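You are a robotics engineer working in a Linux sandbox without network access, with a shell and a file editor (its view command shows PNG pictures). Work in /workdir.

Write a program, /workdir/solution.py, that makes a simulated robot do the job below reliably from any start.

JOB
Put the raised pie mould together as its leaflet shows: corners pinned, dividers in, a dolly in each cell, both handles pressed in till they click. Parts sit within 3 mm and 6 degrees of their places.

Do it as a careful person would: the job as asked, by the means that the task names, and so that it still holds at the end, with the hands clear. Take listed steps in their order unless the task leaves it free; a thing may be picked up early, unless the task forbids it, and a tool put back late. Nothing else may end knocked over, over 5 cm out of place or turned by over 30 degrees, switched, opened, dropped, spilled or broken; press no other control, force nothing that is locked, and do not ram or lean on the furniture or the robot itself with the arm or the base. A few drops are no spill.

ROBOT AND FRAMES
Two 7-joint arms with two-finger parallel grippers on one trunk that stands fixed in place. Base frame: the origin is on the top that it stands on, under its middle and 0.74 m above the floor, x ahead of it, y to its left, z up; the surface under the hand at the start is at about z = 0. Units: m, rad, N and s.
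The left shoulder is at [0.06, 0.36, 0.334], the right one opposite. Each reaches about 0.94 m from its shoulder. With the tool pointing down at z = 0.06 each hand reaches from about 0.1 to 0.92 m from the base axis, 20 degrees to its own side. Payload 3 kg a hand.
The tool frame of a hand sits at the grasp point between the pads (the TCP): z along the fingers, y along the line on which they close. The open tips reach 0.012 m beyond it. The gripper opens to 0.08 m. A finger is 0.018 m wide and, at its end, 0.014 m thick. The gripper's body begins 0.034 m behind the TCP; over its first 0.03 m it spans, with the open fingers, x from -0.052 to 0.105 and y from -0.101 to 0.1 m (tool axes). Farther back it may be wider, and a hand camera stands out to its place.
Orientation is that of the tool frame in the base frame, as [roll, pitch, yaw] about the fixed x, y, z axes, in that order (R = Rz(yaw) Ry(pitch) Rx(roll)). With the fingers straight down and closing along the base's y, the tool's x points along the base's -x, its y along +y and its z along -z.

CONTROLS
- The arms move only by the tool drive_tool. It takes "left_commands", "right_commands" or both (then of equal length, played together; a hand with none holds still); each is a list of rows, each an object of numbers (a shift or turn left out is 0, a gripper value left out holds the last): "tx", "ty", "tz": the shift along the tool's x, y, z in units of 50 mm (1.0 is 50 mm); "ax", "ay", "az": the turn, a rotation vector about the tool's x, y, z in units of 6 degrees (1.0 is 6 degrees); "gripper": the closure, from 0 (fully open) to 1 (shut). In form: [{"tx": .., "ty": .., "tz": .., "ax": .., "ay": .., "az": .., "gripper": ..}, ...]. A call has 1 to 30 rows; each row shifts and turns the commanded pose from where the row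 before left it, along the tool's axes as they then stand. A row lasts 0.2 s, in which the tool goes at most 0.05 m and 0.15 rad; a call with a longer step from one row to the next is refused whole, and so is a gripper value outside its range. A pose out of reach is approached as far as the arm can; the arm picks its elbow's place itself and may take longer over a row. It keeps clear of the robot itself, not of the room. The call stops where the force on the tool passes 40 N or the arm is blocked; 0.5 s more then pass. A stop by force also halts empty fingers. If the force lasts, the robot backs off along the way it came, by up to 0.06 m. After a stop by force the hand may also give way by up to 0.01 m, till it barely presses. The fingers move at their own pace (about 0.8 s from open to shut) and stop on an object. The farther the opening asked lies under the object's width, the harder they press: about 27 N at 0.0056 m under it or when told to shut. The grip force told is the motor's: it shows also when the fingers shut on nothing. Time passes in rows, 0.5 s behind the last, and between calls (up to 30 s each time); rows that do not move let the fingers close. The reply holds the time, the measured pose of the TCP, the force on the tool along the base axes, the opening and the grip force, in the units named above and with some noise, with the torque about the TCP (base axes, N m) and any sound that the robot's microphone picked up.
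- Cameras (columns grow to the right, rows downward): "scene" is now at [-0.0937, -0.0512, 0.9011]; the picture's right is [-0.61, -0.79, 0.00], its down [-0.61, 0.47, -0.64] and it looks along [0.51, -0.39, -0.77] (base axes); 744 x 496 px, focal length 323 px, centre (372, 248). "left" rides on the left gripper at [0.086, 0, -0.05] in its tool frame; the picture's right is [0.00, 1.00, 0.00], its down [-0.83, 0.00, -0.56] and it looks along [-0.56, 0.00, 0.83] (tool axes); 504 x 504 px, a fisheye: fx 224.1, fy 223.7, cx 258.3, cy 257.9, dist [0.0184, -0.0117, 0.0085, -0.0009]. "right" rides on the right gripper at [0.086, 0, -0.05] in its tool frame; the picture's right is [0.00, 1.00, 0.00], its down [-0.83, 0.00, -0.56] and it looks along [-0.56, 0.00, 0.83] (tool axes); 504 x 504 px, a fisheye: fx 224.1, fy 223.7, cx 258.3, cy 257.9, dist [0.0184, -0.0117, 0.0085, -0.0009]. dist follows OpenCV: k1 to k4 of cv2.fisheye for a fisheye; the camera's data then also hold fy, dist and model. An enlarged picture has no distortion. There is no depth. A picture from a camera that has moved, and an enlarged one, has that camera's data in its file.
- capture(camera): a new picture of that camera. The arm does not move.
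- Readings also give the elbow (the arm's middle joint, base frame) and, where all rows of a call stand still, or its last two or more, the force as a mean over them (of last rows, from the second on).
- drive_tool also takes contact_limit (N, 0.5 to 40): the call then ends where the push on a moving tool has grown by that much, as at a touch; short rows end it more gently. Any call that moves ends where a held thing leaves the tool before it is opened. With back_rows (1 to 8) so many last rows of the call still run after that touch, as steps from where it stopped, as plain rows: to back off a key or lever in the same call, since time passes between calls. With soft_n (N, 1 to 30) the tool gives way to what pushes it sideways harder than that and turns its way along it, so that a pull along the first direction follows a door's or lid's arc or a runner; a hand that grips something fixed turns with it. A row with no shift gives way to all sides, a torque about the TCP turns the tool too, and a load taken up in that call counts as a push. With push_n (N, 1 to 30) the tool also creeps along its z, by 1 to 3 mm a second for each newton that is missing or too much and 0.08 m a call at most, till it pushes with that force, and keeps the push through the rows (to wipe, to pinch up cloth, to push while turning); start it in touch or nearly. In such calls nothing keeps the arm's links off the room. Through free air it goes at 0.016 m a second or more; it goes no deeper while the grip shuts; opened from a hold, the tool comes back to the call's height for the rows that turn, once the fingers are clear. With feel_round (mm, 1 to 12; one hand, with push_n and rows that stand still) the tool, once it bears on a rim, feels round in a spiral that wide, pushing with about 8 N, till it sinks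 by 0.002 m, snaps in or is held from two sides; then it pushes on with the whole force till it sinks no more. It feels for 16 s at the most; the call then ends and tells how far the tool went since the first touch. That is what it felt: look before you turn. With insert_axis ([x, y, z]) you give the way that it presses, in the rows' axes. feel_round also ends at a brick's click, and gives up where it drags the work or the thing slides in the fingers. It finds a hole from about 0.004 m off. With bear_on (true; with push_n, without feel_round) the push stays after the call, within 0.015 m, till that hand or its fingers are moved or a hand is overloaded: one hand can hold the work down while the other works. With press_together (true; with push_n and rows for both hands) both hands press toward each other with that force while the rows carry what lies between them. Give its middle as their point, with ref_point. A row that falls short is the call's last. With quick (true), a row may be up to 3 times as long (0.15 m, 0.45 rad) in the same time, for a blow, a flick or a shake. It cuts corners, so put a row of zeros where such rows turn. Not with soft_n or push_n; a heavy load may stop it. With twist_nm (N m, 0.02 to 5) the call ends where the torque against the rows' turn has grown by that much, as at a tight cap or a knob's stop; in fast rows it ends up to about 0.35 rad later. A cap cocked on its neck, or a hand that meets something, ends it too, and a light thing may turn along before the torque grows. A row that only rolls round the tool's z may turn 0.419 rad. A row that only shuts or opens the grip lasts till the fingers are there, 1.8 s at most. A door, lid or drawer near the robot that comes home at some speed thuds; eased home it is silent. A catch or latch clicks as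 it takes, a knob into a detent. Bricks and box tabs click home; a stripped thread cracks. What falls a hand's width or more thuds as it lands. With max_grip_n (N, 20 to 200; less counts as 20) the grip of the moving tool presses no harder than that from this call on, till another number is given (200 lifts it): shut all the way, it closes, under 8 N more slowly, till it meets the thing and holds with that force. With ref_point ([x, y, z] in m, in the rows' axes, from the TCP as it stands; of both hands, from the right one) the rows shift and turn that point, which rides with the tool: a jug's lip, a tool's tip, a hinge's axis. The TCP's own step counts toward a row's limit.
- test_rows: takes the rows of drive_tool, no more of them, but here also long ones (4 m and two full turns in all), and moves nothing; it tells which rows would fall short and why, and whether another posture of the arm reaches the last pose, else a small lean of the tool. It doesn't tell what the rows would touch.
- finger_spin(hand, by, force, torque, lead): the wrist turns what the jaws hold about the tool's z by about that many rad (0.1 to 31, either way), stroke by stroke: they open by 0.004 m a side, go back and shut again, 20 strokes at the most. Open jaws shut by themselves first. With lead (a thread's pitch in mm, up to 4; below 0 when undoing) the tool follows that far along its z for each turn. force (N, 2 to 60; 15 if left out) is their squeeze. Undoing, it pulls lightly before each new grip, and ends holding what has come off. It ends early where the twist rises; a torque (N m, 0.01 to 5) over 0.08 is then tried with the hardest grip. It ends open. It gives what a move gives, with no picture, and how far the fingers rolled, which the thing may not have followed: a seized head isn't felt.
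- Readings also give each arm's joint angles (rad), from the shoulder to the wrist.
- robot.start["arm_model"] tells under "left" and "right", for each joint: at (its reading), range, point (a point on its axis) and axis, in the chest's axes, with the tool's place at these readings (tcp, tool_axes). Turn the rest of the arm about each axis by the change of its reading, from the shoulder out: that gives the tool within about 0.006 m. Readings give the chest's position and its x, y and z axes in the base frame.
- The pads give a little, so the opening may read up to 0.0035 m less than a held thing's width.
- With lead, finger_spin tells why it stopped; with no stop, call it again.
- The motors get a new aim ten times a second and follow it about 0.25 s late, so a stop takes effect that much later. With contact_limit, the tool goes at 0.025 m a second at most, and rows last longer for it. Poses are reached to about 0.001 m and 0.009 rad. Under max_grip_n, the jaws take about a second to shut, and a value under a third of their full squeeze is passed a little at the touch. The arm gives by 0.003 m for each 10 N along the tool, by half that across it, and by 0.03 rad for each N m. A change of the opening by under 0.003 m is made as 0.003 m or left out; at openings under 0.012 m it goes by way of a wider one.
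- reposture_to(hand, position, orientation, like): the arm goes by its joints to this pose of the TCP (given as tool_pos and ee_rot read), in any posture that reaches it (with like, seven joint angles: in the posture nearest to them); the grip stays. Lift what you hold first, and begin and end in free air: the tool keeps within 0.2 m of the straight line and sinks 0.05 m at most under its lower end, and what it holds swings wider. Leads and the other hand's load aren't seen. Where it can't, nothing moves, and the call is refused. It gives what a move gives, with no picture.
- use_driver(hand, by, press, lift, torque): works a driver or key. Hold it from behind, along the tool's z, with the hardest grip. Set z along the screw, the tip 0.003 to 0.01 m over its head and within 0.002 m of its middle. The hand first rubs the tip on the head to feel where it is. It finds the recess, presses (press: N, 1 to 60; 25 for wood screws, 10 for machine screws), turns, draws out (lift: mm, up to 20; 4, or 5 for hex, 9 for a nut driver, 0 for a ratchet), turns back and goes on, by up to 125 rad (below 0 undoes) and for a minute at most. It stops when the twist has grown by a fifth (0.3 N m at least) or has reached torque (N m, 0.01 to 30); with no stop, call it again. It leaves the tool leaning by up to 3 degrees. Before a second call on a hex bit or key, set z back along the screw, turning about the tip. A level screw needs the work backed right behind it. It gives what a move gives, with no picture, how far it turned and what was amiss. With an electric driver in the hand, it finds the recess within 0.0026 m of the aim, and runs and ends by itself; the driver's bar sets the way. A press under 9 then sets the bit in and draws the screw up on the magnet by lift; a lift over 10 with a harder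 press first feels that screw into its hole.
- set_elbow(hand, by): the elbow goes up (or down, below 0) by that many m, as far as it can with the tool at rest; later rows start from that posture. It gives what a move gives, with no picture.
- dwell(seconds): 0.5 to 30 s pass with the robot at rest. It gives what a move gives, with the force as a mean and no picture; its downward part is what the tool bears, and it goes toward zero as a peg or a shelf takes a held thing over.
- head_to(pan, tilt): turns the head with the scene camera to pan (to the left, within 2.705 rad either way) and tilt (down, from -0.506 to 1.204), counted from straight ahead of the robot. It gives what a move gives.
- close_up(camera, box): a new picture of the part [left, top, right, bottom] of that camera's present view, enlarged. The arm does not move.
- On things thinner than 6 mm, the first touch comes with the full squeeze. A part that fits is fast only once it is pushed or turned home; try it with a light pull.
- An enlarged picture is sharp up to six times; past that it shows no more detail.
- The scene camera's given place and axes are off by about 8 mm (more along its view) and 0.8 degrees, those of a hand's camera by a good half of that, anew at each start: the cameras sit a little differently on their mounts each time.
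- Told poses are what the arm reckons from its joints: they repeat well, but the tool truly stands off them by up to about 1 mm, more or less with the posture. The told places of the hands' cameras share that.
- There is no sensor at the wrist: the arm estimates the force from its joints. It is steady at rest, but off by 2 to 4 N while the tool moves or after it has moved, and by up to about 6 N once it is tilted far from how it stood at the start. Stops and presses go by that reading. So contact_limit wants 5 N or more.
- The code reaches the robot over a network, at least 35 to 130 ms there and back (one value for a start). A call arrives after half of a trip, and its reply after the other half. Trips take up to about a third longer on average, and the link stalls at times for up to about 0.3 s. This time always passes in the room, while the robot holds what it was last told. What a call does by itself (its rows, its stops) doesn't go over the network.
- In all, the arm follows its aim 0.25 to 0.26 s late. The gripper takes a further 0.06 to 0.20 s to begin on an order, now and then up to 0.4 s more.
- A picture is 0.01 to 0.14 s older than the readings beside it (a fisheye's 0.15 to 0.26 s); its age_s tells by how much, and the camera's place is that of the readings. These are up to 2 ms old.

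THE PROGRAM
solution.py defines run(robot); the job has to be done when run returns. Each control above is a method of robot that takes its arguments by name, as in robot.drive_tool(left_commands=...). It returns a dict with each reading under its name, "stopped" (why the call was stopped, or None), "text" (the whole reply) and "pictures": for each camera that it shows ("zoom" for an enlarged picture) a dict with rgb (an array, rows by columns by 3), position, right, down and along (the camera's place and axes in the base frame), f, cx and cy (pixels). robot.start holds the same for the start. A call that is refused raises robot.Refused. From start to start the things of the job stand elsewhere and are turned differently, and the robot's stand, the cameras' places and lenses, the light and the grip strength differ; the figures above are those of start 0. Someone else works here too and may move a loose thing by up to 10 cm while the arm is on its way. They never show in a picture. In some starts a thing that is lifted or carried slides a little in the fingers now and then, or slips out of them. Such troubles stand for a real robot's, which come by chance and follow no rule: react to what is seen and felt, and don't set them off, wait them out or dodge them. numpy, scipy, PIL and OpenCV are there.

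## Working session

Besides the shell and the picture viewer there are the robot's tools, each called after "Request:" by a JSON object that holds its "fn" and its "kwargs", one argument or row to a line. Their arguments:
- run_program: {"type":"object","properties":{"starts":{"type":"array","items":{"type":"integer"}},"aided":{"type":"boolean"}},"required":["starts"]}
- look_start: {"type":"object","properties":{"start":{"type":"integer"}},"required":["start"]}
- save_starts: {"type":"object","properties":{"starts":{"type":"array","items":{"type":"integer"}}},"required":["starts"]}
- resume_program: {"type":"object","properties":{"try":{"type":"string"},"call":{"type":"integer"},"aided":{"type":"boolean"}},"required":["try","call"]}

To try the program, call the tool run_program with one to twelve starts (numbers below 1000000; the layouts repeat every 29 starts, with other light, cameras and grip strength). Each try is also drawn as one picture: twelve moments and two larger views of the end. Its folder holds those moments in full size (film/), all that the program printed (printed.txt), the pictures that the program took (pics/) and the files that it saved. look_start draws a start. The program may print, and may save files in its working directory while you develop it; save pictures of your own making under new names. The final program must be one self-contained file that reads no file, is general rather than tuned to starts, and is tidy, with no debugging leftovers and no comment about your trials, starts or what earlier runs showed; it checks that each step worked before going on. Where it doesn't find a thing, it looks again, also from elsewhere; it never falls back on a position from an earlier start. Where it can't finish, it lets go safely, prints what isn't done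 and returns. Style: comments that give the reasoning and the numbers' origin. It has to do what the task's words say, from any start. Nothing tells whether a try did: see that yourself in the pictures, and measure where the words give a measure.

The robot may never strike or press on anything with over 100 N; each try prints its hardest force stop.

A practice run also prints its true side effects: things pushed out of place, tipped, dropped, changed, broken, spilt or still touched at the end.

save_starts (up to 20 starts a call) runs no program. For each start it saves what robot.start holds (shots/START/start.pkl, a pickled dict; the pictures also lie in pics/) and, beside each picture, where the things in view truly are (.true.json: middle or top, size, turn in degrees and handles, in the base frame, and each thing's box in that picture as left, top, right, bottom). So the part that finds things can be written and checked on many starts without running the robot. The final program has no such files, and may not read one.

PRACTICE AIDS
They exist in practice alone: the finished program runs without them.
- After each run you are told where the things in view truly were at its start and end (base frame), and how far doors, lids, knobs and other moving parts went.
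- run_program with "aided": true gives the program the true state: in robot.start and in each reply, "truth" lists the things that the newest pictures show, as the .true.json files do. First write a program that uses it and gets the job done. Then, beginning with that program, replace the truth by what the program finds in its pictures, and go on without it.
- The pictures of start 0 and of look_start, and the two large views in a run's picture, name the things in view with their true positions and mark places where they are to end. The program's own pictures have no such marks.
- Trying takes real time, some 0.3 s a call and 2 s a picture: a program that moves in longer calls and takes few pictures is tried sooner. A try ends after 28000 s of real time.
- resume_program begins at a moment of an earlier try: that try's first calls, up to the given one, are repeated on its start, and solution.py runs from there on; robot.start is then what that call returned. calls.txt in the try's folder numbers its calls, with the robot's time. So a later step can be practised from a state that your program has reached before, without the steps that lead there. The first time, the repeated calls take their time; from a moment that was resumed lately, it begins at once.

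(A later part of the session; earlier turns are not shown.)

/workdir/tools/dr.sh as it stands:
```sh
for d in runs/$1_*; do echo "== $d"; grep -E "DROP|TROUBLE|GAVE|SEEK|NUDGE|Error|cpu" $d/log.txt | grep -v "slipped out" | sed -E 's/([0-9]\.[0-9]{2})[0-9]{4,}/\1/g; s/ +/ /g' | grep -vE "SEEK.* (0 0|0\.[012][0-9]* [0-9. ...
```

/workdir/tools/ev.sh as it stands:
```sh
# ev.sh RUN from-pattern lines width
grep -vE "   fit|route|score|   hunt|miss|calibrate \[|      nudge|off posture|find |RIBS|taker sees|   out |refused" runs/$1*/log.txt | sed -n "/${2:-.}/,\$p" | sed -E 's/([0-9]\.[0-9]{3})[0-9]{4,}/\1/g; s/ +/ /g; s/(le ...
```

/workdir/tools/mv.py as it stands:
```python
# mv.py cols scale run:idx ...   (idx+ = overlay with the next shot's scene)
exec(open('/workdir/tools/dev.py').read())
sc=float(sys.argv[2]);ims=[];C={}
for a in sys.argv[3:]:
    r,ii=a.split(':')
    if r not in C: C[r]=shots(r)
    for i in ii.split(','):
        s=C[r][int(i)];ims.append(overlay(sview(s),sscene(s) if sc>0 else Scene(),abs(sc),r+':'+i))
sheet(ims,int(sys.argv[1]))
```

Request:
{"fn": "run_program", "kwargs": {
  "starts": [176,177,178,179,180,181]
}}

```text
start 176: the program ran to its end; ended at 1929 s after 932 calls; force stops 1, the hardest at 40 N; side effects: none; picture: runs/049_start176/film.png
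truly, at the start (base frame, m): mould base middle [0.153, -0.625, 0.007], turned -166.0 degrees; long mould wall middle [0.383, -0.135, 0.044], turned -85.0 degrees; short mould wall middle [0.319, -0.084, 0.044], turned -85.0 degrees; copper divider middle [0.259, -0.089, 0.048], turned -85.0 degrees; long mould wall middle [0.443, -0.13, 0.044], turned -85.0 degrees; short mould wall middle [0.328, -0.196, 0.044], turned -85.0 degrees; copper divider middle [0.268, -0.201, 0.048], turned -85.0 degrees; corner pin middle [0.385, -0.641, 0.048], turned -97.0 degrees; corner pin middle [0.379, -0.683, 0.048], turned -97.0 degrees; corner pin middle [0.432, -0.645, 0.048], turned -97.0 degrees; corner pin middle [0.425, -0.689, 0.048], turned -97.0 degrees; pie dolly middle [0.549, -0.694, 0.045], turned -147.0 degrees; pie dolly middle [0.262, -0.419, 0.045], turned -122.0 degrees; pie dolly middle [0.352, -0.449, 0.045], turned 111.0 degrees; mould handle middle [0.343, -0.616, 0.043], turned -7.0 degrees; mould handle middle [0.333, -0.697, 0.043], turned -7.0 degrees
truly, at the end (base frame, m): mould base middle [0.153, -0.625, 0.007], turned -166.0 degrees; long mould wall middle [0.162, -0.656, 0.04], turned -166.0 degrees; short mould wall middle [0.241, -0.602, 0.04], turned 105.0 degrees; copper divider middle [0.255, -0.09, 0.048], turned -85.0 degrees; long mould wall middle [0.145, -0.594, 0.04], turned 14.0 degrees; short mould wall middle [0.066, -0.647, 0.04], turned 104.0 degrees; copper divider middle [0.264, -0.202, 0.048], turned -85.0 degrees; corner pin middle [0.402, -0.77, 0.004], turned 23.0 degrees; corner pin middle [0.074, -0.678, 0.049], turned -120.0 degrees; corner pin middle [0.249, -0.634, 0.049], turned -144.0 degrees; corner pin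 middle [0.233, -0.571, 0.049], turned -167.0 degrees; pie dolly middle [0.549, -0.694, 0.045], turned -147.0 degrees; pie dolly middle [0.262, -0.419, 0.045], turned -122.0 degrees; pie dolly middle [0.352, -0.449, 0.045], turned 111.0 degrees; mould handle middle [0.337, -0.614, 0.043], turned -5.0 degrees; mould handle middle [0.331, -0.695, 0.043], turned -5.0 degrees
Not finished, because the pin lies where the hand has no grip on it. Not in place: 1 x pin, 2 x divider, 3 x dolly, 2 x handle.

start 177: the program ran to its end; ended at 1833 s after 963 calls; force stops 1, the hardest at 40 N; side effects: none; picture: runs/049_start177/film.png
truly, at the start (base frame, m): mould base middle [0.328, -0.203, 0.007], turned -90.0 degrees; long mould wall middle [0.419, 0.056, 0.044], turned -95.0 degrees; short mould wall middle [0.364, 0.117, 0.044], turned -95.0 degrees; copper divider middle [0.304, 0.122, 0.048], turned -95.0 degrees; long mould wall middle [0.479, 0.051, 0.044], turned -95.0 degrees; short mould wall middle [0.355, 0.005, 0.044], turned -95.0 degrees; copper divider middle [0.295, 0.01, 0.048], turned -95.0 degrees; corner pin middle [0.399, -0.455, 0.048], turned -104.0 degrees; corner pin middle [0.387, -0.496, 0.048], turned -104.0 degrees; corner pin middle [0.444, -0.465, 0.048], turned -104.0 degrees; corner pin middle [0.432, -0.507, 0.048], turned -104.0 degrees; pie dolly middle [0.225, -0.194, 0.045], turned -104.0 degrees; pie dolly middle [0.458, -0.29, 0.045], turned 165.0 degrees; pie dolly middle [0.22, -0.497, 0.045], turned -42.0 degrees; mould handle middle [0.36, -0.425, 0.043], turned -14.0 degrees; mould handle middle [0.34, -0.504, 0.043], turned -14.0 degrees
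truly, at the end (base frame, m): mould base middle [0.326, -0.204, 0.007], turned -90.0 degrees; long mould wall middle [0.358, -0.205, 0.04], turned -90.0 degrees; short mould wall middle [0.326, -0.114, 0.04], turned -180.0 degrees; copper divider middle [0.326, -0.176, 0.053], turned 180.0 degrees; long mould wall middle [0.294, -0.205, 0.04], turned 90.0 degrees; short mould wall middle [0.326, -0.294, 0.04], turned -180.0 degrees; copper divider middle [0.326, -0.234, 0.053], turned 0.0 degrees; corner pin middle [0.295, -0.294, 0.049], turned 89.0 degrees; corner pin middle [0.295, -0.114, 0.049], turned -90.0 degrees; corner pin middle [0.358, -0.114, 0.049], turned -45.0 degrees; corner pin middle [0.359, -0.294, 0.049], turned -159.0 degrees; pie dolly middle [0.327, -0.146, 0.059], turned -90.0 degrees; pie dolly middle [0.326, -0.205, 0.059], turned 90.0 degrees; pie dolly middle [0.326, -0.264, 0.059], turned -180.0 degrees; mould handle middle [0.326, -0.084, 0.025], turned 90.0 degrees; mould handle middle [0.326, -0.324, 0.025], turned -90.0 degrees
The mould is together: every part is in its place and both handles have clicked.

start 178: the program ran to its end; ended at 2202 s after 1106 calls; force stops 0; side effects: mould side was dropped, not set down; mould end was dropped, not set down; mould divider was dropped, not set down; picture: runs/049_start178/film.png
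truly, at the start (base frame, m): mould base middle [0.378, -0.201, 0.007], turned -92.0 degrees; long mould wall middle [0.261, 0.079, 0.044], turned -80.0 degrees; short mould wall middle [0.192, 0.124, 0.044], turned -80.0 degrees; copper divider middle [0.133, 0.113, 0.048], turned -80.0 degrees; long mould wall middle [0.32, 0.09, 0.044], turned -80.0 degrees; short mould wall middle [0.212, 0.014, 0.044], turned -80.0 degrees; copper divider middle [0.153, 0.003, 0.048], turned -80.0 degrees; corner pin middle [0.402, -0.405, 0.048], turned -92.0 degrees; corner pin middle [0.4, -0.449, 0.048], turned -92.0 degrees; corner pin middle [0.448, -0.406, 0.048], turned -92.0 degrees; corner pin middle [0.446, -0.449, 0.048], turned -92.0 degrees; pie dolly middle [0.105, -0.142, 0.045], turned -143.0 degrees; pie dolly middle [0.239, -0.141, 0.045], turned 30.0 degrees; pie dolly middle [0.407, -0.535, 0.045], turned 96.0 degrees; mould handle middle [0.358, -0.384, 0.043], turned -2.0 degrees; mould handle middle [0.355, -0.466, 0.043], turned -2.0 degrees
truly, at the end (base frame, m): mould base middle [0.378, -0.2, 0.007], turned -92.0 degrees; long mould wall middle [0.411, -0.201, 0.04], turned -92.0 degrees; short mould wall middle [0.376, -0.29, 0.04], turned -2.0 degrees; copper divider middle [0.378, -0.229, 0.053], turned 178.0 degrees; long mould wall middle [0.346, -0.199, 0.04], turned 88.0 degrees; short mould wall middle [0.382, -0.11, 0.04], turned 178.0 degrees; copper divider middle [0.38, -0.171, 0.053], turned 178.0 degrees; corner pin middle [0.413, -0.111, 0.049], turned -40.0 degrees; corner pin middle [0.407, -0.291, 0.049], turned -85.0 degrees; corner pin middle [0.35, -0.109, 0.049], turned -123.0 degrees; corner pin middle [0.344, -0.289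, 0.049], turned -72.0 degrees; pie dolly middle [0.38, -0.142, 0.059], turned 88.0 degrees; pie dolly middle [0.378, -0.198, 0.059], turned 89.0 degrees; pie dolly middle [0.377, -0.259, 0.059], turned -91.0 degrees; mould handle middle [0.382, -0.08, 0.025], turned 88.0 degrees; mould handle middle [0.375, -0.32, 0.025], turned -92.0 degrees
The mould is together: every part is in its place and both handles have clicked.

start 179: the program ran to its end; ended at 2851 s after 1382 calls; force stops 0; side effects: none; picture: runs/049_start179/film.png
truly, at the start (base frame, m): mould base middle [0.33, -0.205, 0.007], turned -90.0 degrees; long mould wall middle [0.409, 0.062, 0.044], turned -94.0 degrees; short mould wall middle [0.353, 0.123, 0.044], turned -94.0 degrees; copper divider middle [0.293, 0.127, 0.048], turned -94.0 degrees; long mould wall middle [0.468, 0.057, 0.044], turned -94.0 degrees; short mould wall middle [0.344, 0.011, 0.044], turned -94.0 degrees; copper divider middle [0.285, 0.016, 0.048], turned -94.0 degrees; corner pin middle [0.374, -0.464, 0.048], turned -97.0 degrees; corner pin middle [0.368, -0.507, 0.048], turned -97.0 degrees; corner pin middle [0.42, -0.469, 0.048], turned -97.0 degrees; corner pin middle [0.414, -0.512, 0.048], turned -97.0 degrees; pie dolly middle [0.199, -0.164, 0.045], turned 170.0 degrees; pie dolly middle [0.203, -0.236, 0.045], turned -117.0 degrees; pie dolly middle [0.238, -0.477, 0.045], turned 109.0 degrees; mould handle middle [0.332, -0.44, 0.043], turned -7.0 degrees; mould handle middle [0.322, -0.521, 0.043], turned -7.0 degrees
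truly, at the end (base frame, m): mould base middle [0.329, -0.206, 0.007], turned -90.0 degrees; long mould wall middle [0.361, -0.206, 0.04], turned -90.0 degrees; short mould wall middle [0.329, -0.115, 0.04], turned 180.0 degrees; copper divider middle [0.329, -0.177, 0.053], turned 180.0 degrees; long mould wall middle [0.297, -0.206, 0.04], turned 90.0 degrees; short mould wall middle [0.33, -0.296, 0.04], turned 180.0 degrees; copper divider middle [0.33, -0.235, 0.053], turned 180.0 degrees; corner pin middle [0.361, -0.115, 0.049], turned -53.0 degrees; corner pin middle [0.362, -0.296, 0.049], turned 135.0 degrees; corner pin middle [0.297, -0.115, 0.049], turned -64.0 degrees; corner pin middle [0.297, -0.296, 0.049], turned -158.0 degrees; pie dolly middle [0.329, -0.147, 0.059], turned -180.0 degrees; pie dolly middle [0.329, -0.206, 0.059], turned 90.0 degrees; pie dolly middle [0.33, -0.265, 0.059], turned -180.0 degrees; mould handle middle [0.329, -0.086, 0.025], turned 90.0 degrees; mould handle middle [0.329, -0.326, 0.025], turned -90.0 degrees
The mould is together: every part is in its place and both handles have clicked.

start 180: the program ran to its end; ended at 1251 s after 720 calls; force stops 0; side effects: none; picture: runs/049_start180/film.png
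truly, at the start (base frame, m): mould base middle [0.401, -0.21, 0.007], turned 104.0 degrees; long mould wall middle [0.34, 0.084, 0.044], turned -76.0 degrees; short mould wall middle [0.268, 0.124, 0.044], turned -76.0 degrees; copper divider middle [0.21, 0.109, 0.048], turned -76.0 degrees; long mould wall middle [0.398, 0.099, 0.044], turned -76.0 degrees; short mould wall middle [0.296, 0.015, 0.044], turned -76.0 degrees; copper divider middle [0.238, 0.0, 0.048], turned -76.0 degrees; corner pin middle [0.412, -0.457, 0.048], turned -80.0 degrees; corner pin middle [0.419, -0.499, 0.048], turned -80.0 degrees; corner pin middle [0.458, -0.448, 0.048], turned -80.0 degrees; corner pin middle [0.464, -0.491, 0.048], turned -80.0 degrees; pie dolly middle [0.237, -0.423, 0.045], turned 78.0 degrees; pie dolly middle [0.255, -0.322, 0.045], turned 46.0 degrees; pie dolly middle [0.143, -0.476, 0.045], turned -23.0 degrees; mould handle middle [0.365, -0.445, 0.043], turned 10.0 degrees; mould handle middle [0.379, -0.526, 0.043], turned 10.0 degrees
truly, at the end (base frame, m): mould base middle [0.404, -0.224, 0.007], turned 104.0 degrees; long mould wall middle [0.372, -0.231, 0.04], turned 104.0 degrees; short mould wall middle [0.382, -0.136, 0.04], turned -166.0 degrees; copper divider middle [0.396, -0.196, 0.053], turned -166.0 degrees; long mould wall middle [0.435, -0.215, 0.04], turned -76.0 degrees; short mould wall middle [0.426, -0.311, 0.04], turned -166.0 degrees; copper divider middle [0.411, -0.252, 0.053], turned -166.0 degrees; corner pin middle [0.457, -0.303, 0.049], turned -31.0 degrees; corner pin middle [0.394, -0.318, 0.049], turned -121.0 degrees; corner pin middle [0.412, -0.128, 0.049], turned -36.0 degrees; corner pin middle [0.351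, -0.144, 0.049], turned -31.0 degrees; pie dolly middle [0.403, -0.223, 0.059], turned 14.0 degrees; pie dolly middle [0.389, -0.166, 0.059], turned 104.0 degrees; pie dolly middle [0.419, -0.28, 0.059], turned -76.0 degrees; mould handle middle [0.374, -0.107, 0.025], turned 104.0 degrees; mould handle middle [0.433, -0.34, 0.025], turned 104.0 degrees
The mould is together: every part is in its place and both handles have clicked.

start 181: the program ran to its end; ended at 1759 s after 890 calls; force stops 0; side effects: none; picture: runs/049_start181/film.png
truly, at the start (base frame, m): mould base middle [0.276, -0.459, 0.007], turned 81.0 degrees; long mould wall middle [0.421, -0.099, 0.044], turned -91.0 degrees; short mould wall middle [0.362, -0.042, 0.044], turned -91.0 degrees; copper divider middle [0.302, -0.041, 0.048], turned -91.0 degrees; long mould wall middle [0.481, -0.1, 0.044], turned -91.0 degrees; short mould wall middle [0.36, -0.154, 0.044], turned -91.0 degrees; copper divider middle [0.3, -0.153, 0.048], turned -91.0 degrees; corner pin middle [0.435, -0.582, 0.048], turned -85.0 degrees; corner pin middle [0.438, -0.625, 0.048], turned -85.0 degrees; corner pin middle [0.481, -0.577, 0.048], turned -85.0 degrees; corner pin middle [0.484, -0.621, 0.048], turned -85.0 degrees; pie dolly middle [0.14, -0.477, 0.045], turned 169.0 degrees; pie dolly middle [0.459, -0.349, 0.045], turned 58.0 degrees; pie dolly middle [0.14, -0.557, 0.045], turned 161.0 degrees; mould handle middle [0.388, -0.567, 0.043], turned 5.0 degrees; mould handle middle [0.396, -0.648, 0.043], turned 5.0 degrees
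truly, at the end (base frame, m): mould base middle [0.272, -0.459, 0.007], turned 79.0 degrees; long mould wall middle [0.303, -0.465, 0.04], turned -101.0 degrees; short mould wall middle [0.254, -0.547, 0.04], turned 168.0 degrees; copper divider middle [0.266, -0.488, 0.053], turned 169.0 degrees; long mould wall middle [0.24, -0.453, 0.04], turned 79.0 degrees; short mould wall middle [0.289, -0.371, 0.04], turned 169.0 degrees; copper divider middle [0.278, -0.431, 0.053], turned 169.0 degrees; corner pin middle [0.321, -0.377, 0.049], turned -146.0 degrees; corner pin middle [0.258, -0.365, 0.049], turned -100.0 degrees; corner pin middle [0.285, -0.554, 0.049], turned -66.0 degrees; corner pin middle [0.223, -0.541, 0.049], turned -146.0 degrees; pie dolly middle [0.285, -0.4, 0.059], turned -103.0 degrees; pie dolly middle [0.26, -0.518, 0.059], turned -11.0 degrees; pie dolly middle [0.271, -0.46, 0.059], turned 169.0 degrees; mould handle middle [0.295, -0.341, 0.025], turned -101.0 degrees; mould handle middle [0.248, -0.577, 0.025], turned 79.0 degrees
The mould is together: every part is in its place and both handles have clicked.
```

```bash
cd /workdir; sh tools/dr.sh 049 90 40 | grep -v "^\[[0-9]*\] SEEK" | head -100
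```

```text
== runs/049_start176
[15] DROP short wall lift [ 0.328 -0.195 0.109] 97.6
[30] DROP long wall transit [ 0.444 -0.147 0.137] 198.4
[50] TROUBLE the long wall is not where it was
[68] TROUBLE the fingers met something at the long wall
[75] NUDGE long wall [ 0.306 -0.125 0.021] [0.037 0.05 ] [-0.233 -0.06 -0.971]
[84] TROUBLE the long wall is not where it was
[92] TROUBLE the long wall is not where it was
[123] DROP pin transit [ 0.33 -0.642 0.138] 821.6
[163] TROUBLE the hand has no way to get at the pin
[197] TROUBLE the hand has no way to get at the pin
[239] NUDGE block [ 0.417 -0.616 0.035] [-0.053 0.039] [-0.115 -0.315 -0.942]
[245] TROUBLE the hand has no way to get at the pin
[250] TROUBLE the hand has no way to get at the pin
[255] TROUBLE the hand has no way to get at the pin
[260] TROUBLE the hand has no way to get at the pin
[265] TROUBLE the hand has no way to get at the pin
[270] TROUBLE the pin lies where the hand has no grip on it
[275] TROUBLE the pin lies where the hand has no grip on it
[280] TROUBLE the pin lies where the hand has no grip on it
== runs/049_start177
[8] DROP short wall transit [ 0.352 -0.009 0.139] 47.8
[46] DROP long wall lift [0.419 0.056 0.062] 296.0
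[66] DROP pin transit [ 0.419 -0.243 0.148] 440.4
[87] NUDGE pin [ 0.419 -0.349 0.003] [0.008 0.016] [-0.06 0.356 -0.932]
[100] NUDGE pin [ 0.432 -0.336 0.003] [-0.004 0.015] [-0.046 0.403 -0.914]
[113] NUDGE pin [ 0.422 -0.202 0.003] [-0.001 -0.016] [-0.023 0.002 -1. ]
[126] NUDGE pin [ 0.428 -0.336 0.003] [-0. 0.014] [-0.048 0.4 -0.915]
[136] NUDGE pin [ 0.421 -0.207 0.003] [-0. -0.026] [-0.082 0.015 -0.996]
[174] DROP divider transit [ 0.328 -0.228 0.146] 1166.9
[209] DROP dolly transit [ 0.35 -0.213 0.145] 1393.7
[241] DROP handle lift [ 0.362 -0.425 0.139] 1648.2
[265] cpu 673.65
== runs/049_start178
[8] DROP short wall lift [0.194 0.124 0.125] 50.8
[49] DROP long wall lift [0.321 0.092 0.137] 312.8
[65] TROUBLE the long wall is not where it was
[108] DROP pin transit [ 0.443 -0.287 0.143] 687.9
[159] DROP divider transit [0.223 0.066 0.161] 1003.4
[171] NUDGE divider [ 0.165 -0.093 0.003] [ 0.035 -0.041] [-0.01 0. -1. ]
[185] TROUBLE the arm has no free way
[199] TROUBLE the divider does not go into its place
[212] DROP dolly lift [ 0.097 -0.138 0.118] 1463.6
[238] DROP handle lift [ 0.36 -0.385 0.079] 1658.2
[309] cpu 804.74
== runs/049_start179
[8] DROP short wall transit [ 0.35 -0.026 0.139] 48.9
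[43] DROP long wall lift [0.408 0.062 0.123] 279.1
[68] DROP pin transit [ 0.404 -0.261 0.148] 461.2
[118] DROP divider lift [0.283 0.016 0.1 ] 795.0
[147] DROP dolly transit [ 0.253 -0.153 0.136] 986.0
[173] DROP handle transit [ 0.348 -0.122 0.136] 1153.1
[182] TROUBLE the hands have no way to pass the handle
[195] TROUBLE the hands have no way to pass the handle
[208] TROUBLE the hands have no way to pass the handle
[221] TROUBLE the hands have no way to pass the handle
[234] TROUBLE the hands have no way to pass the handle
[247] TROUBLE the hands have no way to pass the handle
[260] TROUBLE the hands have no way to pass the handle
[273] TROUBLE the hands have no way to pass the handle
[286] TROUBLE the hands have no way to pass the handle
[299] TROUBLE the hands have no way to pass the handle
[312] TROUBLE the hands have no way to pass the handle
[341] TROUBLE the fingers shut to 52.1 mm on the handle
[368] cpu 2296.38
== runs/049_start180
[8] DROP short wall transit [ 0.376 -0.107 0.136] 46.2
[40] DROP long wall transit [0.361 0.009 0.156] 229.2
[69] DROP pin lift [ 0.458 -0.445 0.104] 413.7
[103] DROP divider lift [0.236 0.002 0.085] 643.4
[129] DROP dolly lift [ 0.143 -0.476 0.101] 814.8
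[163] DROP handle lift [ 0.365 -0.444 0.105] 1050.5
[187] cpu 378.98
== runs/049_start181
[14] DROP short wall lift [ 0.361 -0.152 0.121] 84.6
[28] DROP long wall lift [ 0.422 -0.098 0.134] 172.8
[49] DROP pin lift [ 0.483 -0.577 0.105] 342.4
[83] DROP divider lift [ 0.301 -0.151 0.072] 604.1
[97] DROP dolly lift [ 0.458 -0.35 0.107] 699.3
[133] TROUBLE the arm does not take the posture that was planned
[144] DROP handle transit [ 0.297 -0.547 0.125] 1065.4
[150] NUDGE handle [ 0.323 -0.608 0.003] [0.022 0.038] [ 0.008 -0.001 -1. ]
[192] TROUBLE the right hand met the handle too early
[226] cpu 831.11
```

```bash
cd /workdir; sh tools/ev.sh 049_start179 "DROP handle" 26 130; echo; sh tools/ev.sh 049_start178 "DROP short" 44 110 | grep -v HOLD; grep -h "STOP" runs/049_*/log.txt | cut -c1-170; grep -l "dropped" runs/*/*.txt | head
```

```text
[173] DROP handle transit [ 0.348 -0.122 0.136] 1153.1
[173] TROUBLE the handle has slipped out of the fingers
[179] SEEK handle [ 0.417 -0.124 0.017] [ 0.006 0.004 -1. ] 0.582 214.144
[179] PICK 5.546 0.048 [0. 0. 0.016] [-0.009 0.461 0.887]
[181] pinch [ 0.328 0.278 -6.301] [-1.1 -1.9 -1.4]
[181] gap 0.0483 [-1. -1.7 -1.8]
[182] HOLD handle [-0.269 0.405 -0.891] [-0. -0.029 -0.011] 0.57 120 same 0.45 57
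[182] TROUBLE the hands have no way to pass the handle
[186] HOLD handle [-0.699 -0.417 -0.511] [ 0.002 -0.001 0.007] 0.55 115 same 0.55 114
[186] LAY DOWN handle [0.164 0.146 0.016]
[192] SEEK handle [0.163 0.145 0.019] [-0.007 0.006 -1. ] 0.610 260.707
[192] PICK 4.793 0.016 [0.003 0. 0.021] [ 0.075 -0.007 0.997]
[194] pinch [-0.009 1.122 -1.221] [ 0.5 -0.6 -0.9]
[194] gap 0.016 [-0.1 -0.8 -1.1]
[195] HOLD handle [ 0.177 0.274 -2.099] [-0.005 0.019 -0.002] 0.69 116 same 0.55 109
[195] TROUBLE the hands have no way to pass the handle
[199] HOLD handle [-0.379 0.541 -1.9 ] [ 0.001 0.022 -0.002] 0.65 127 same 0.40 55
[199] LAY DOWN handle [0.203 0.165 0.014]
[205] SEEK handle [0.204 0.166 0.018] [-0.002 -0.006 -1. ] 0.478 173.785
[205] PICK 4.297 0.048 [-0. -0. 0.019] [0.011 0.006 1. ]
[207] pinch [ 0.083 -0.163 -5.134] [-0.2 -0.1 -1. ]
[207] gap 0.0483 [ 0.5 -0.3 -0.3]
[208] HOLD handle [-0.533 0.731 -2.041] [-0.007 -0.024 -0.002] 0.31 105 same 0.34 20
[208] TROUBLE the hands have no way to pass the handle
[212] HOLD handle [ 0.926 0.425 -0.891] [-0.002 0.183 0.035] 0.58 117 same 0.38 36
[212] LAY DOWN handle [0.175 0.176 0.015]

[8] DROP short wall lift [0.194 0.124 0.125] 50.8
[8] HEARD heard: thud 52.3
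[8] TROUBLE the short wall has slipped out of the fingers
[14] SEEK short wall [0.174 0.119 0.026] [ 0.004 -1. -0.001] 0.531 232.617
[17] MOVE short wall base [-0.09 0. ] cost 0.9 lean 0.20 t 99.7
[19] gap 0.004 [ 1. -0.4 0.6]
[22] seat [-0.339 -0.222 -0.159] [ 0. 0.4 -0.3]
[23] PICK 6.860 0.048 [ 0. -0.012 0.051] [-0.003 0.994 0.113]
[25] gap 0.0468 [ 0.4 1.1 -0.6]
[26] PASS left 28.455 0.068 [-0. 0. 0.034] [ 0.003 -1. 0. ] True
[32] gap 0.0679 [-2.1 0.6 3.1]
[33] PASS right 7.588 0.047 [0. 0. 0.055] [ 0. 0.841 -0.54 ] False
[36] gap 0.0471 [-0.6 2.1 0.1]
[37] MOVE short wall base [0.09 0. ] cost 1.8 lean 1.00 t 257.7
[40] seat [ 0.013 0.387 -0.603] [ 2.4 -1.9 1.6]
[47] MOVE long wall base [0. 0.032] cost 0.5 lean 0.20 t 296.2
[49] gap 0.004 [0.6 0.5 0. ]
[49] DROP long wall lift [0.321 0.092 0.137] 312.8
[49] HEARD heard: thud 314.2
[49] TROUBLE the long wall has slipped out of the fingers
[55] SEEK long wall [ 0.38 -0.201 0.005] [-0.178 0.975 0.133] 0 0
[58] SEEK long wall [0.297 0.086 0.04 ] [-0.005 0.787 0.617] 0.633 223.792
[58] MOVE long wall base [0. 0.032] cost 10.7 lean 0.00 t 352.3
[60] gap 0.0039 [ 3.5 1.7 -1.2]
[63] binds 8.265 [ 1.2 -0.7 -0.3]
[63] binds 8.165 [ 1.3 -0.1 -0.4]
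[63] FEEL time: 398.6 right joints allow a turn about the tool's z of: [4.014, -3.316] the right tool went sin
[63] STOP stopped in row 2 (right hand): it sank and bears again, or is held from two sides; the commanded pos
[63] seat [-1.431 -0.157 -0.488] [ 1.2 0.6 -0.1]
[64] PICK 4.445 0.01 [-0. 0.001 0.057] [ 0.038 -0.339 -0.94 ]
[65] TROUBLE the long wall is not where it was
[71] SEEK long wall [ 0.346 -0.198 0.039] [0.014 0.022 1. ] 0.271 1.288
[74] SEEK long wall [0.292 0.085 0.026] [-0.003 1. -0.001] 0.725 324.311
[74] PICK 2.296 0.068 [0.001 0.005 0.034] [-0.123 -0.992 -0. ]
[76] pinch [ 0.348 -0.18 1.229] [-0.4 0.4 0.2]
[76] gap 0.0683 [-1.1 0.1 1.4]
[77] PASS left 25.277 0.004 [-0.061 0. 0.02 ] [0.975 0. 0.222] True
[59] STOP stopped in row 5 (right hand): the held thing left the tool; the commanded pose is now the measured one [-2.1 -1.3 -0.3] 0.0052
[68] STOP stopped in row 3 (right hand): the force on the tool passed its limit at 40 N (the readings are from after the stop); the commanded pose is now the me [ 0.8 -1.
[116] STOP stopped in row 2 (right hand): it sank and bears again, or is held from two sides; the commanded pose is now the measured one [-0.8 -1.4  3.7] 0.0041
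[33] STOP stopped in row 2 (right hand): it sank and bears again, or is held from two sides; the commanded pose is now the measured one [-0.3  0.1 -0.2] 0.004
[63] STOP stopped in row 2 (right hand): it sank and bears again, or is held from two sides; the commanded pose is now the measured one [-1.1  0.1 -0.3] 0.004
[101] STOP stopped in row 6 (right hand): the force on the tool passed its limit at 40 N (the readings are from after the stop); the commanded pose is now the me [-1.2  0
[63] STOP stopped in row 2 (right hand): it sank and bears again, or is held from two sides; the commanded pose is now the measured one [0.6 0.4 0.4] 0.0036
[60] STOP stopped in row 2 (right hand): it sank and bears again, or is held from two sides; the commanded pose is now the measured one [0.5 0.2 1.6] 0.0042
[352] STOP stopped in row 2 (right hand): it sank and bears again, or is held from two sides; the commanded pose is now the measured one [1.2 0.7 1. ] 0.0479
[180] STOP stopped in row 2 (right hand): it sank and bears again, or is held from two sides; the commanded pose is now the measured one [-2.3 -1.1  1.9] 0.016
[39] STOP stopped in row 2 (right hand): it sank and bears again, or is held from two sides; the commanded pose is now the measured one [-1.  -0.2  0.6] 0.004
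[219] STOP stopped in row 2 (right hand): it sank and bears again, or is held from two sides; the commanded pose is now the measured one [-0.4  0.7  0.2] 0.0159
```

```bash
cd /workdir; sh tools/ev.sh 049_start176 "DROP pin" 40 100; echo; sh tools/ev.sh 049_start177 "DROP pin" 30 100
```

```text
[123] DROP pin transit [ 0.33 -0.642 0.138] 821.6
[123] HEARD heard: thud 822.6
[123] HEARD heard: thud 823.6
[123] TROUBLE the pin has slipped out of the fingers
[130] SEEK pin [ 0.235 -0.575 0.044] [ 0.014 -0.027 1. ] 0.345 18.500
[133] SEEK pin [ 0.257 -0.086 0.005] [ 0.05 -0.881 -0.471] 0 0
[136] SEEK pin [ 0.263 -0.11 0.026] [-0.909 -0.342 0.238] 0 0
[139] SEEK pin [ 0.268 -0.205 0.009] [ 0.014 -0.804 -0.594] 0 0
[142] SEEK pin [0.426 0.076 0.021] [-0.921 0.006 -0.39 ] 0 0
[148] SEEK pin [ 0.516 -0.532 0.026] [ 0.281 -0.96 0.002] 0.573 93.832
[148] MOVE pin base [-0.09 0.032] cost 1.3 lean 0.20 t 961.0
[150] gap 0.0139 [-2.4 -0.4 -0.1]
[153] seat [0.332 0.021 9.773] [-0.2 -0.7 0.9]
[153] patted 0.001 [-1.2 0.4 1.6]
[153] MOVE pin base [0.09 0.032] cost 1.8 lean 0.20 t 1015.6
[155] gap 0.0136 [ 0.1 -2. 1.6]
[158] seat [ 0.011 -0.163 9.512] [-1.4 0.1 1.8]
[158] patted 0.000 [-1.4 0.4 3. ]
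[158] MOVE pin base [-0.09 -0.032] cost 2.4 lean 0.30 t 1057.5
[160] gap 0.0136 [-1.8 -2. 1.8]
[163] seat [ 0.574 -0.834 9.741] [-1.3 0. 0.2]
[163] patted 0.000 [-2.3 -3.3 1.4]
[163] TROUBLE the hand has no way to get at the pin
[170] SEEK pin [ 0.518 -0.533 0.025] [ 0.281 -0.96 -0.009] 0 0
[173] SEEK pin [ 0.269 -0.208 0.017] [ 0.242 0.894 -0.376] 0 0
[176] SEEK pin [ 0.259 -0.086 0.008] [-0.812 -0.421 -0.403] 0 0
[179] SEEK pin [0.334 0.163 0.052] [-0.811 0.156 -0.565] 0 0
[182] SEEK pin [ 0.261 -0.111 0.02 ] [ 0.914 -0.07 0.401] 0 0
[188] SEEK pin [ 0.517 -0.532 0.023] [ 0.281 -0.96 0.004] 0 0
[191] SEEK pin [ 0.27 -0.193 0.025] [-0.889 0.454 0.051] 0 0
[194] SEEK pin [ 0.293 -0.253 0.018] [ 0.797 -0.604 0.012] 0 0
[197] SEEK pin [ 0.518 -0.536 0.027] [-0.907 -0.42 0.009] 0.388 94.961
[197] TROUBLE the hand has no way to get at the pin
[204] SEEK pin [ 0.34 -0.682 0.013] [-0.945 0.311 0.106] 0 0
[207] SEEK pin [ 0.258 -0.083 0.012] [ 0.601 0.596 -0.532] 0 0
[210] SEEK pin [0.333 0.169 0.029] [-0.795 -0.578 -0.184] 0 0
[213] SEEK pin [ 0.263 -0.121 0.026] [-0.514 -0.855 0.063] 0 0
[216] SEEK pin [0.28 0.171 0.021] [ 0.651 0.609 -0.453] 0 0
[222] SEEK pin [ 0.451 -0.696 0.007] [0.988 0.146 0.056] 0 0
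[225] SEEK pin [ 0.268 -0.205 0.014] [ 0.909 -0.042 -0.414] 0 0

[66] DROP pin transit [ 0.419 -0.243 0.148] 440.4
[66] HEARD heard: thud 441.6
[66] TROUBLE the pin has slipped out of the fingers
[72] SEEK pin [ 0.432 -0.282 0.006] [-0.272 -0.959 0.073] 0.601 131.172
[72] MOVE pin base [ 0.09 -0.032] cost 0.9 lean 0.20 t 461.3
[74] gap 0.0136 [0.5 0.9 0.2]
[77] seat [0.671 0.513 9.824] [0.3 0.2 0.1]
[77] patted 0.000 [ 0.5 -0.1 0.6]
[77] MOVE pin base [0.09 0.032] cost 2.6 lean 0.45 t 505.7
[79] gap 0.014 [ 0.2 -0.4 -0.1]
[82] seat [-0.533 -0.327 10. ] [-0.6 -0.2 -0.8]
[82] patted -8.286e-05 [1.1 0.7 0.3]
[82] MOVE pin base [-0.09 -0.032] cost 2.0 lean 0.45 t 545.8
[84] gap 0.0138 [ 0.4 0.9 -0.8]
[87] seat [ 0.022 -0.067 9.748] [ 1.2 1.1 -0.9]
[87] patted 0.000 [ 1.3 2.2 -0.5]
[87] NUDGE pin [ 0.419 -0.349 0.003] [0.008 0.016] [-0.06 0.356 -0.932]
[94] SEEK pin [ 0.296 -0.289 0.046] [-0.017 0.023 1. ] 0.314 6.662
[97] SEEK pin [ 0.425 -0.274 0.006] [-0.994 -0.081 0.068] 0.600 151.601
[100] NUDGE pin [ 0.432 -0.336 0.003] [-0.004 0.015] [-0.046 0.403 -0.914]
[101] STOP stopped in row 6 (right hand): the force on the tool passed its limit at 40 N (the readin
[107] SEEK pin [ 0.331 -0.34 0.002] [ 0.727 0.629 -0.277] 0 0
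[110] SEEK pin [ 0.422 -0.264 0.006] [-0.959 0.274 0.072] 0.562 173.233
[113] NUDGE pin [ 0.422 -0.202 0.003] [-0.001 -0.016] [-0.023 0.002 -1. ]
[120] SEEK pin [ 0.296 -0.29 0.046] [-0.033 0.019 0.999] 0.284 3.478
[123] SEEK pin [ 0.422 -0.273 0.005] [-0.997 0.05 0.054] 0.589 164.946
[126] NUDGE pin [ 0.428 -0.336 0.003] [-0. 0.014] [-0.048 0.4 -0.915]
[133] SEEK pin [ 0.421 -0.266 0.004] [0.31 0.947 0.088] 0.569 153.802
[136] NUDGE pin [ 0.421 -0.207 0.003] [-0. -0.026] [-0.082 0.015 -0.996]
[143] SEEK pin [ 0.296 -0.29 0.044] [-0.026 0.036 0.999] 0 0
```

```bash
cd /workdir; export OMP_NUM_THREADS=1; grep -E "^\[(6[5-8])\]" runs/049_start176/log.txt | grep -v "   fit\|hunt" | cut -c1-200; grep -E "^\[(10[01])\]" runs/049_start177/log.txt | grep -v "   fit\|hunt\|  nudge" | cut -c1-250;  python tools/mv.py 3 1.0 049_start176:66,67,127 049_start177:100,109 049_start176:238
```

```text
[65] route 0
[66] SEEK long wall [ 0.415 -0.141  0.027] [-0.018  1.     0.003] 0.6525231971841213 218.58384050259622
[66] RIBS [[(122, 290), (85, 163), (52, 102)], [(115, 423), (65, 272), (40, 172)]]
[66] PICK 2.2009767716594197 0.068 [-0.005 -0.005  0.034] [ 0.042  0.999 -0.   ]
[66] route 0
[68] STOP stopped in row 3 (right hand): the force on the tool passed its limit at 40 N (the readings are from after the stop); the commanded pose is now the me [ 0.8 -1.   0.5] 0.08
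[68] TROUBLE the fingers met something at the long wall
[68] route 0
[68] route 0
[100] NUDGE pin [ 0.432 -0.336  0.003] [-0.004  0.015] [-0.046  0.403 -0.914]
[100] route 0
[101] STOP stopped in row 6 (right hand): the force on the tool passed its limit at 40 N (the readings are from after the stop); the commanded pose is now the me [-1.2  0.8  2.3] 0.0
[101] route 0
```

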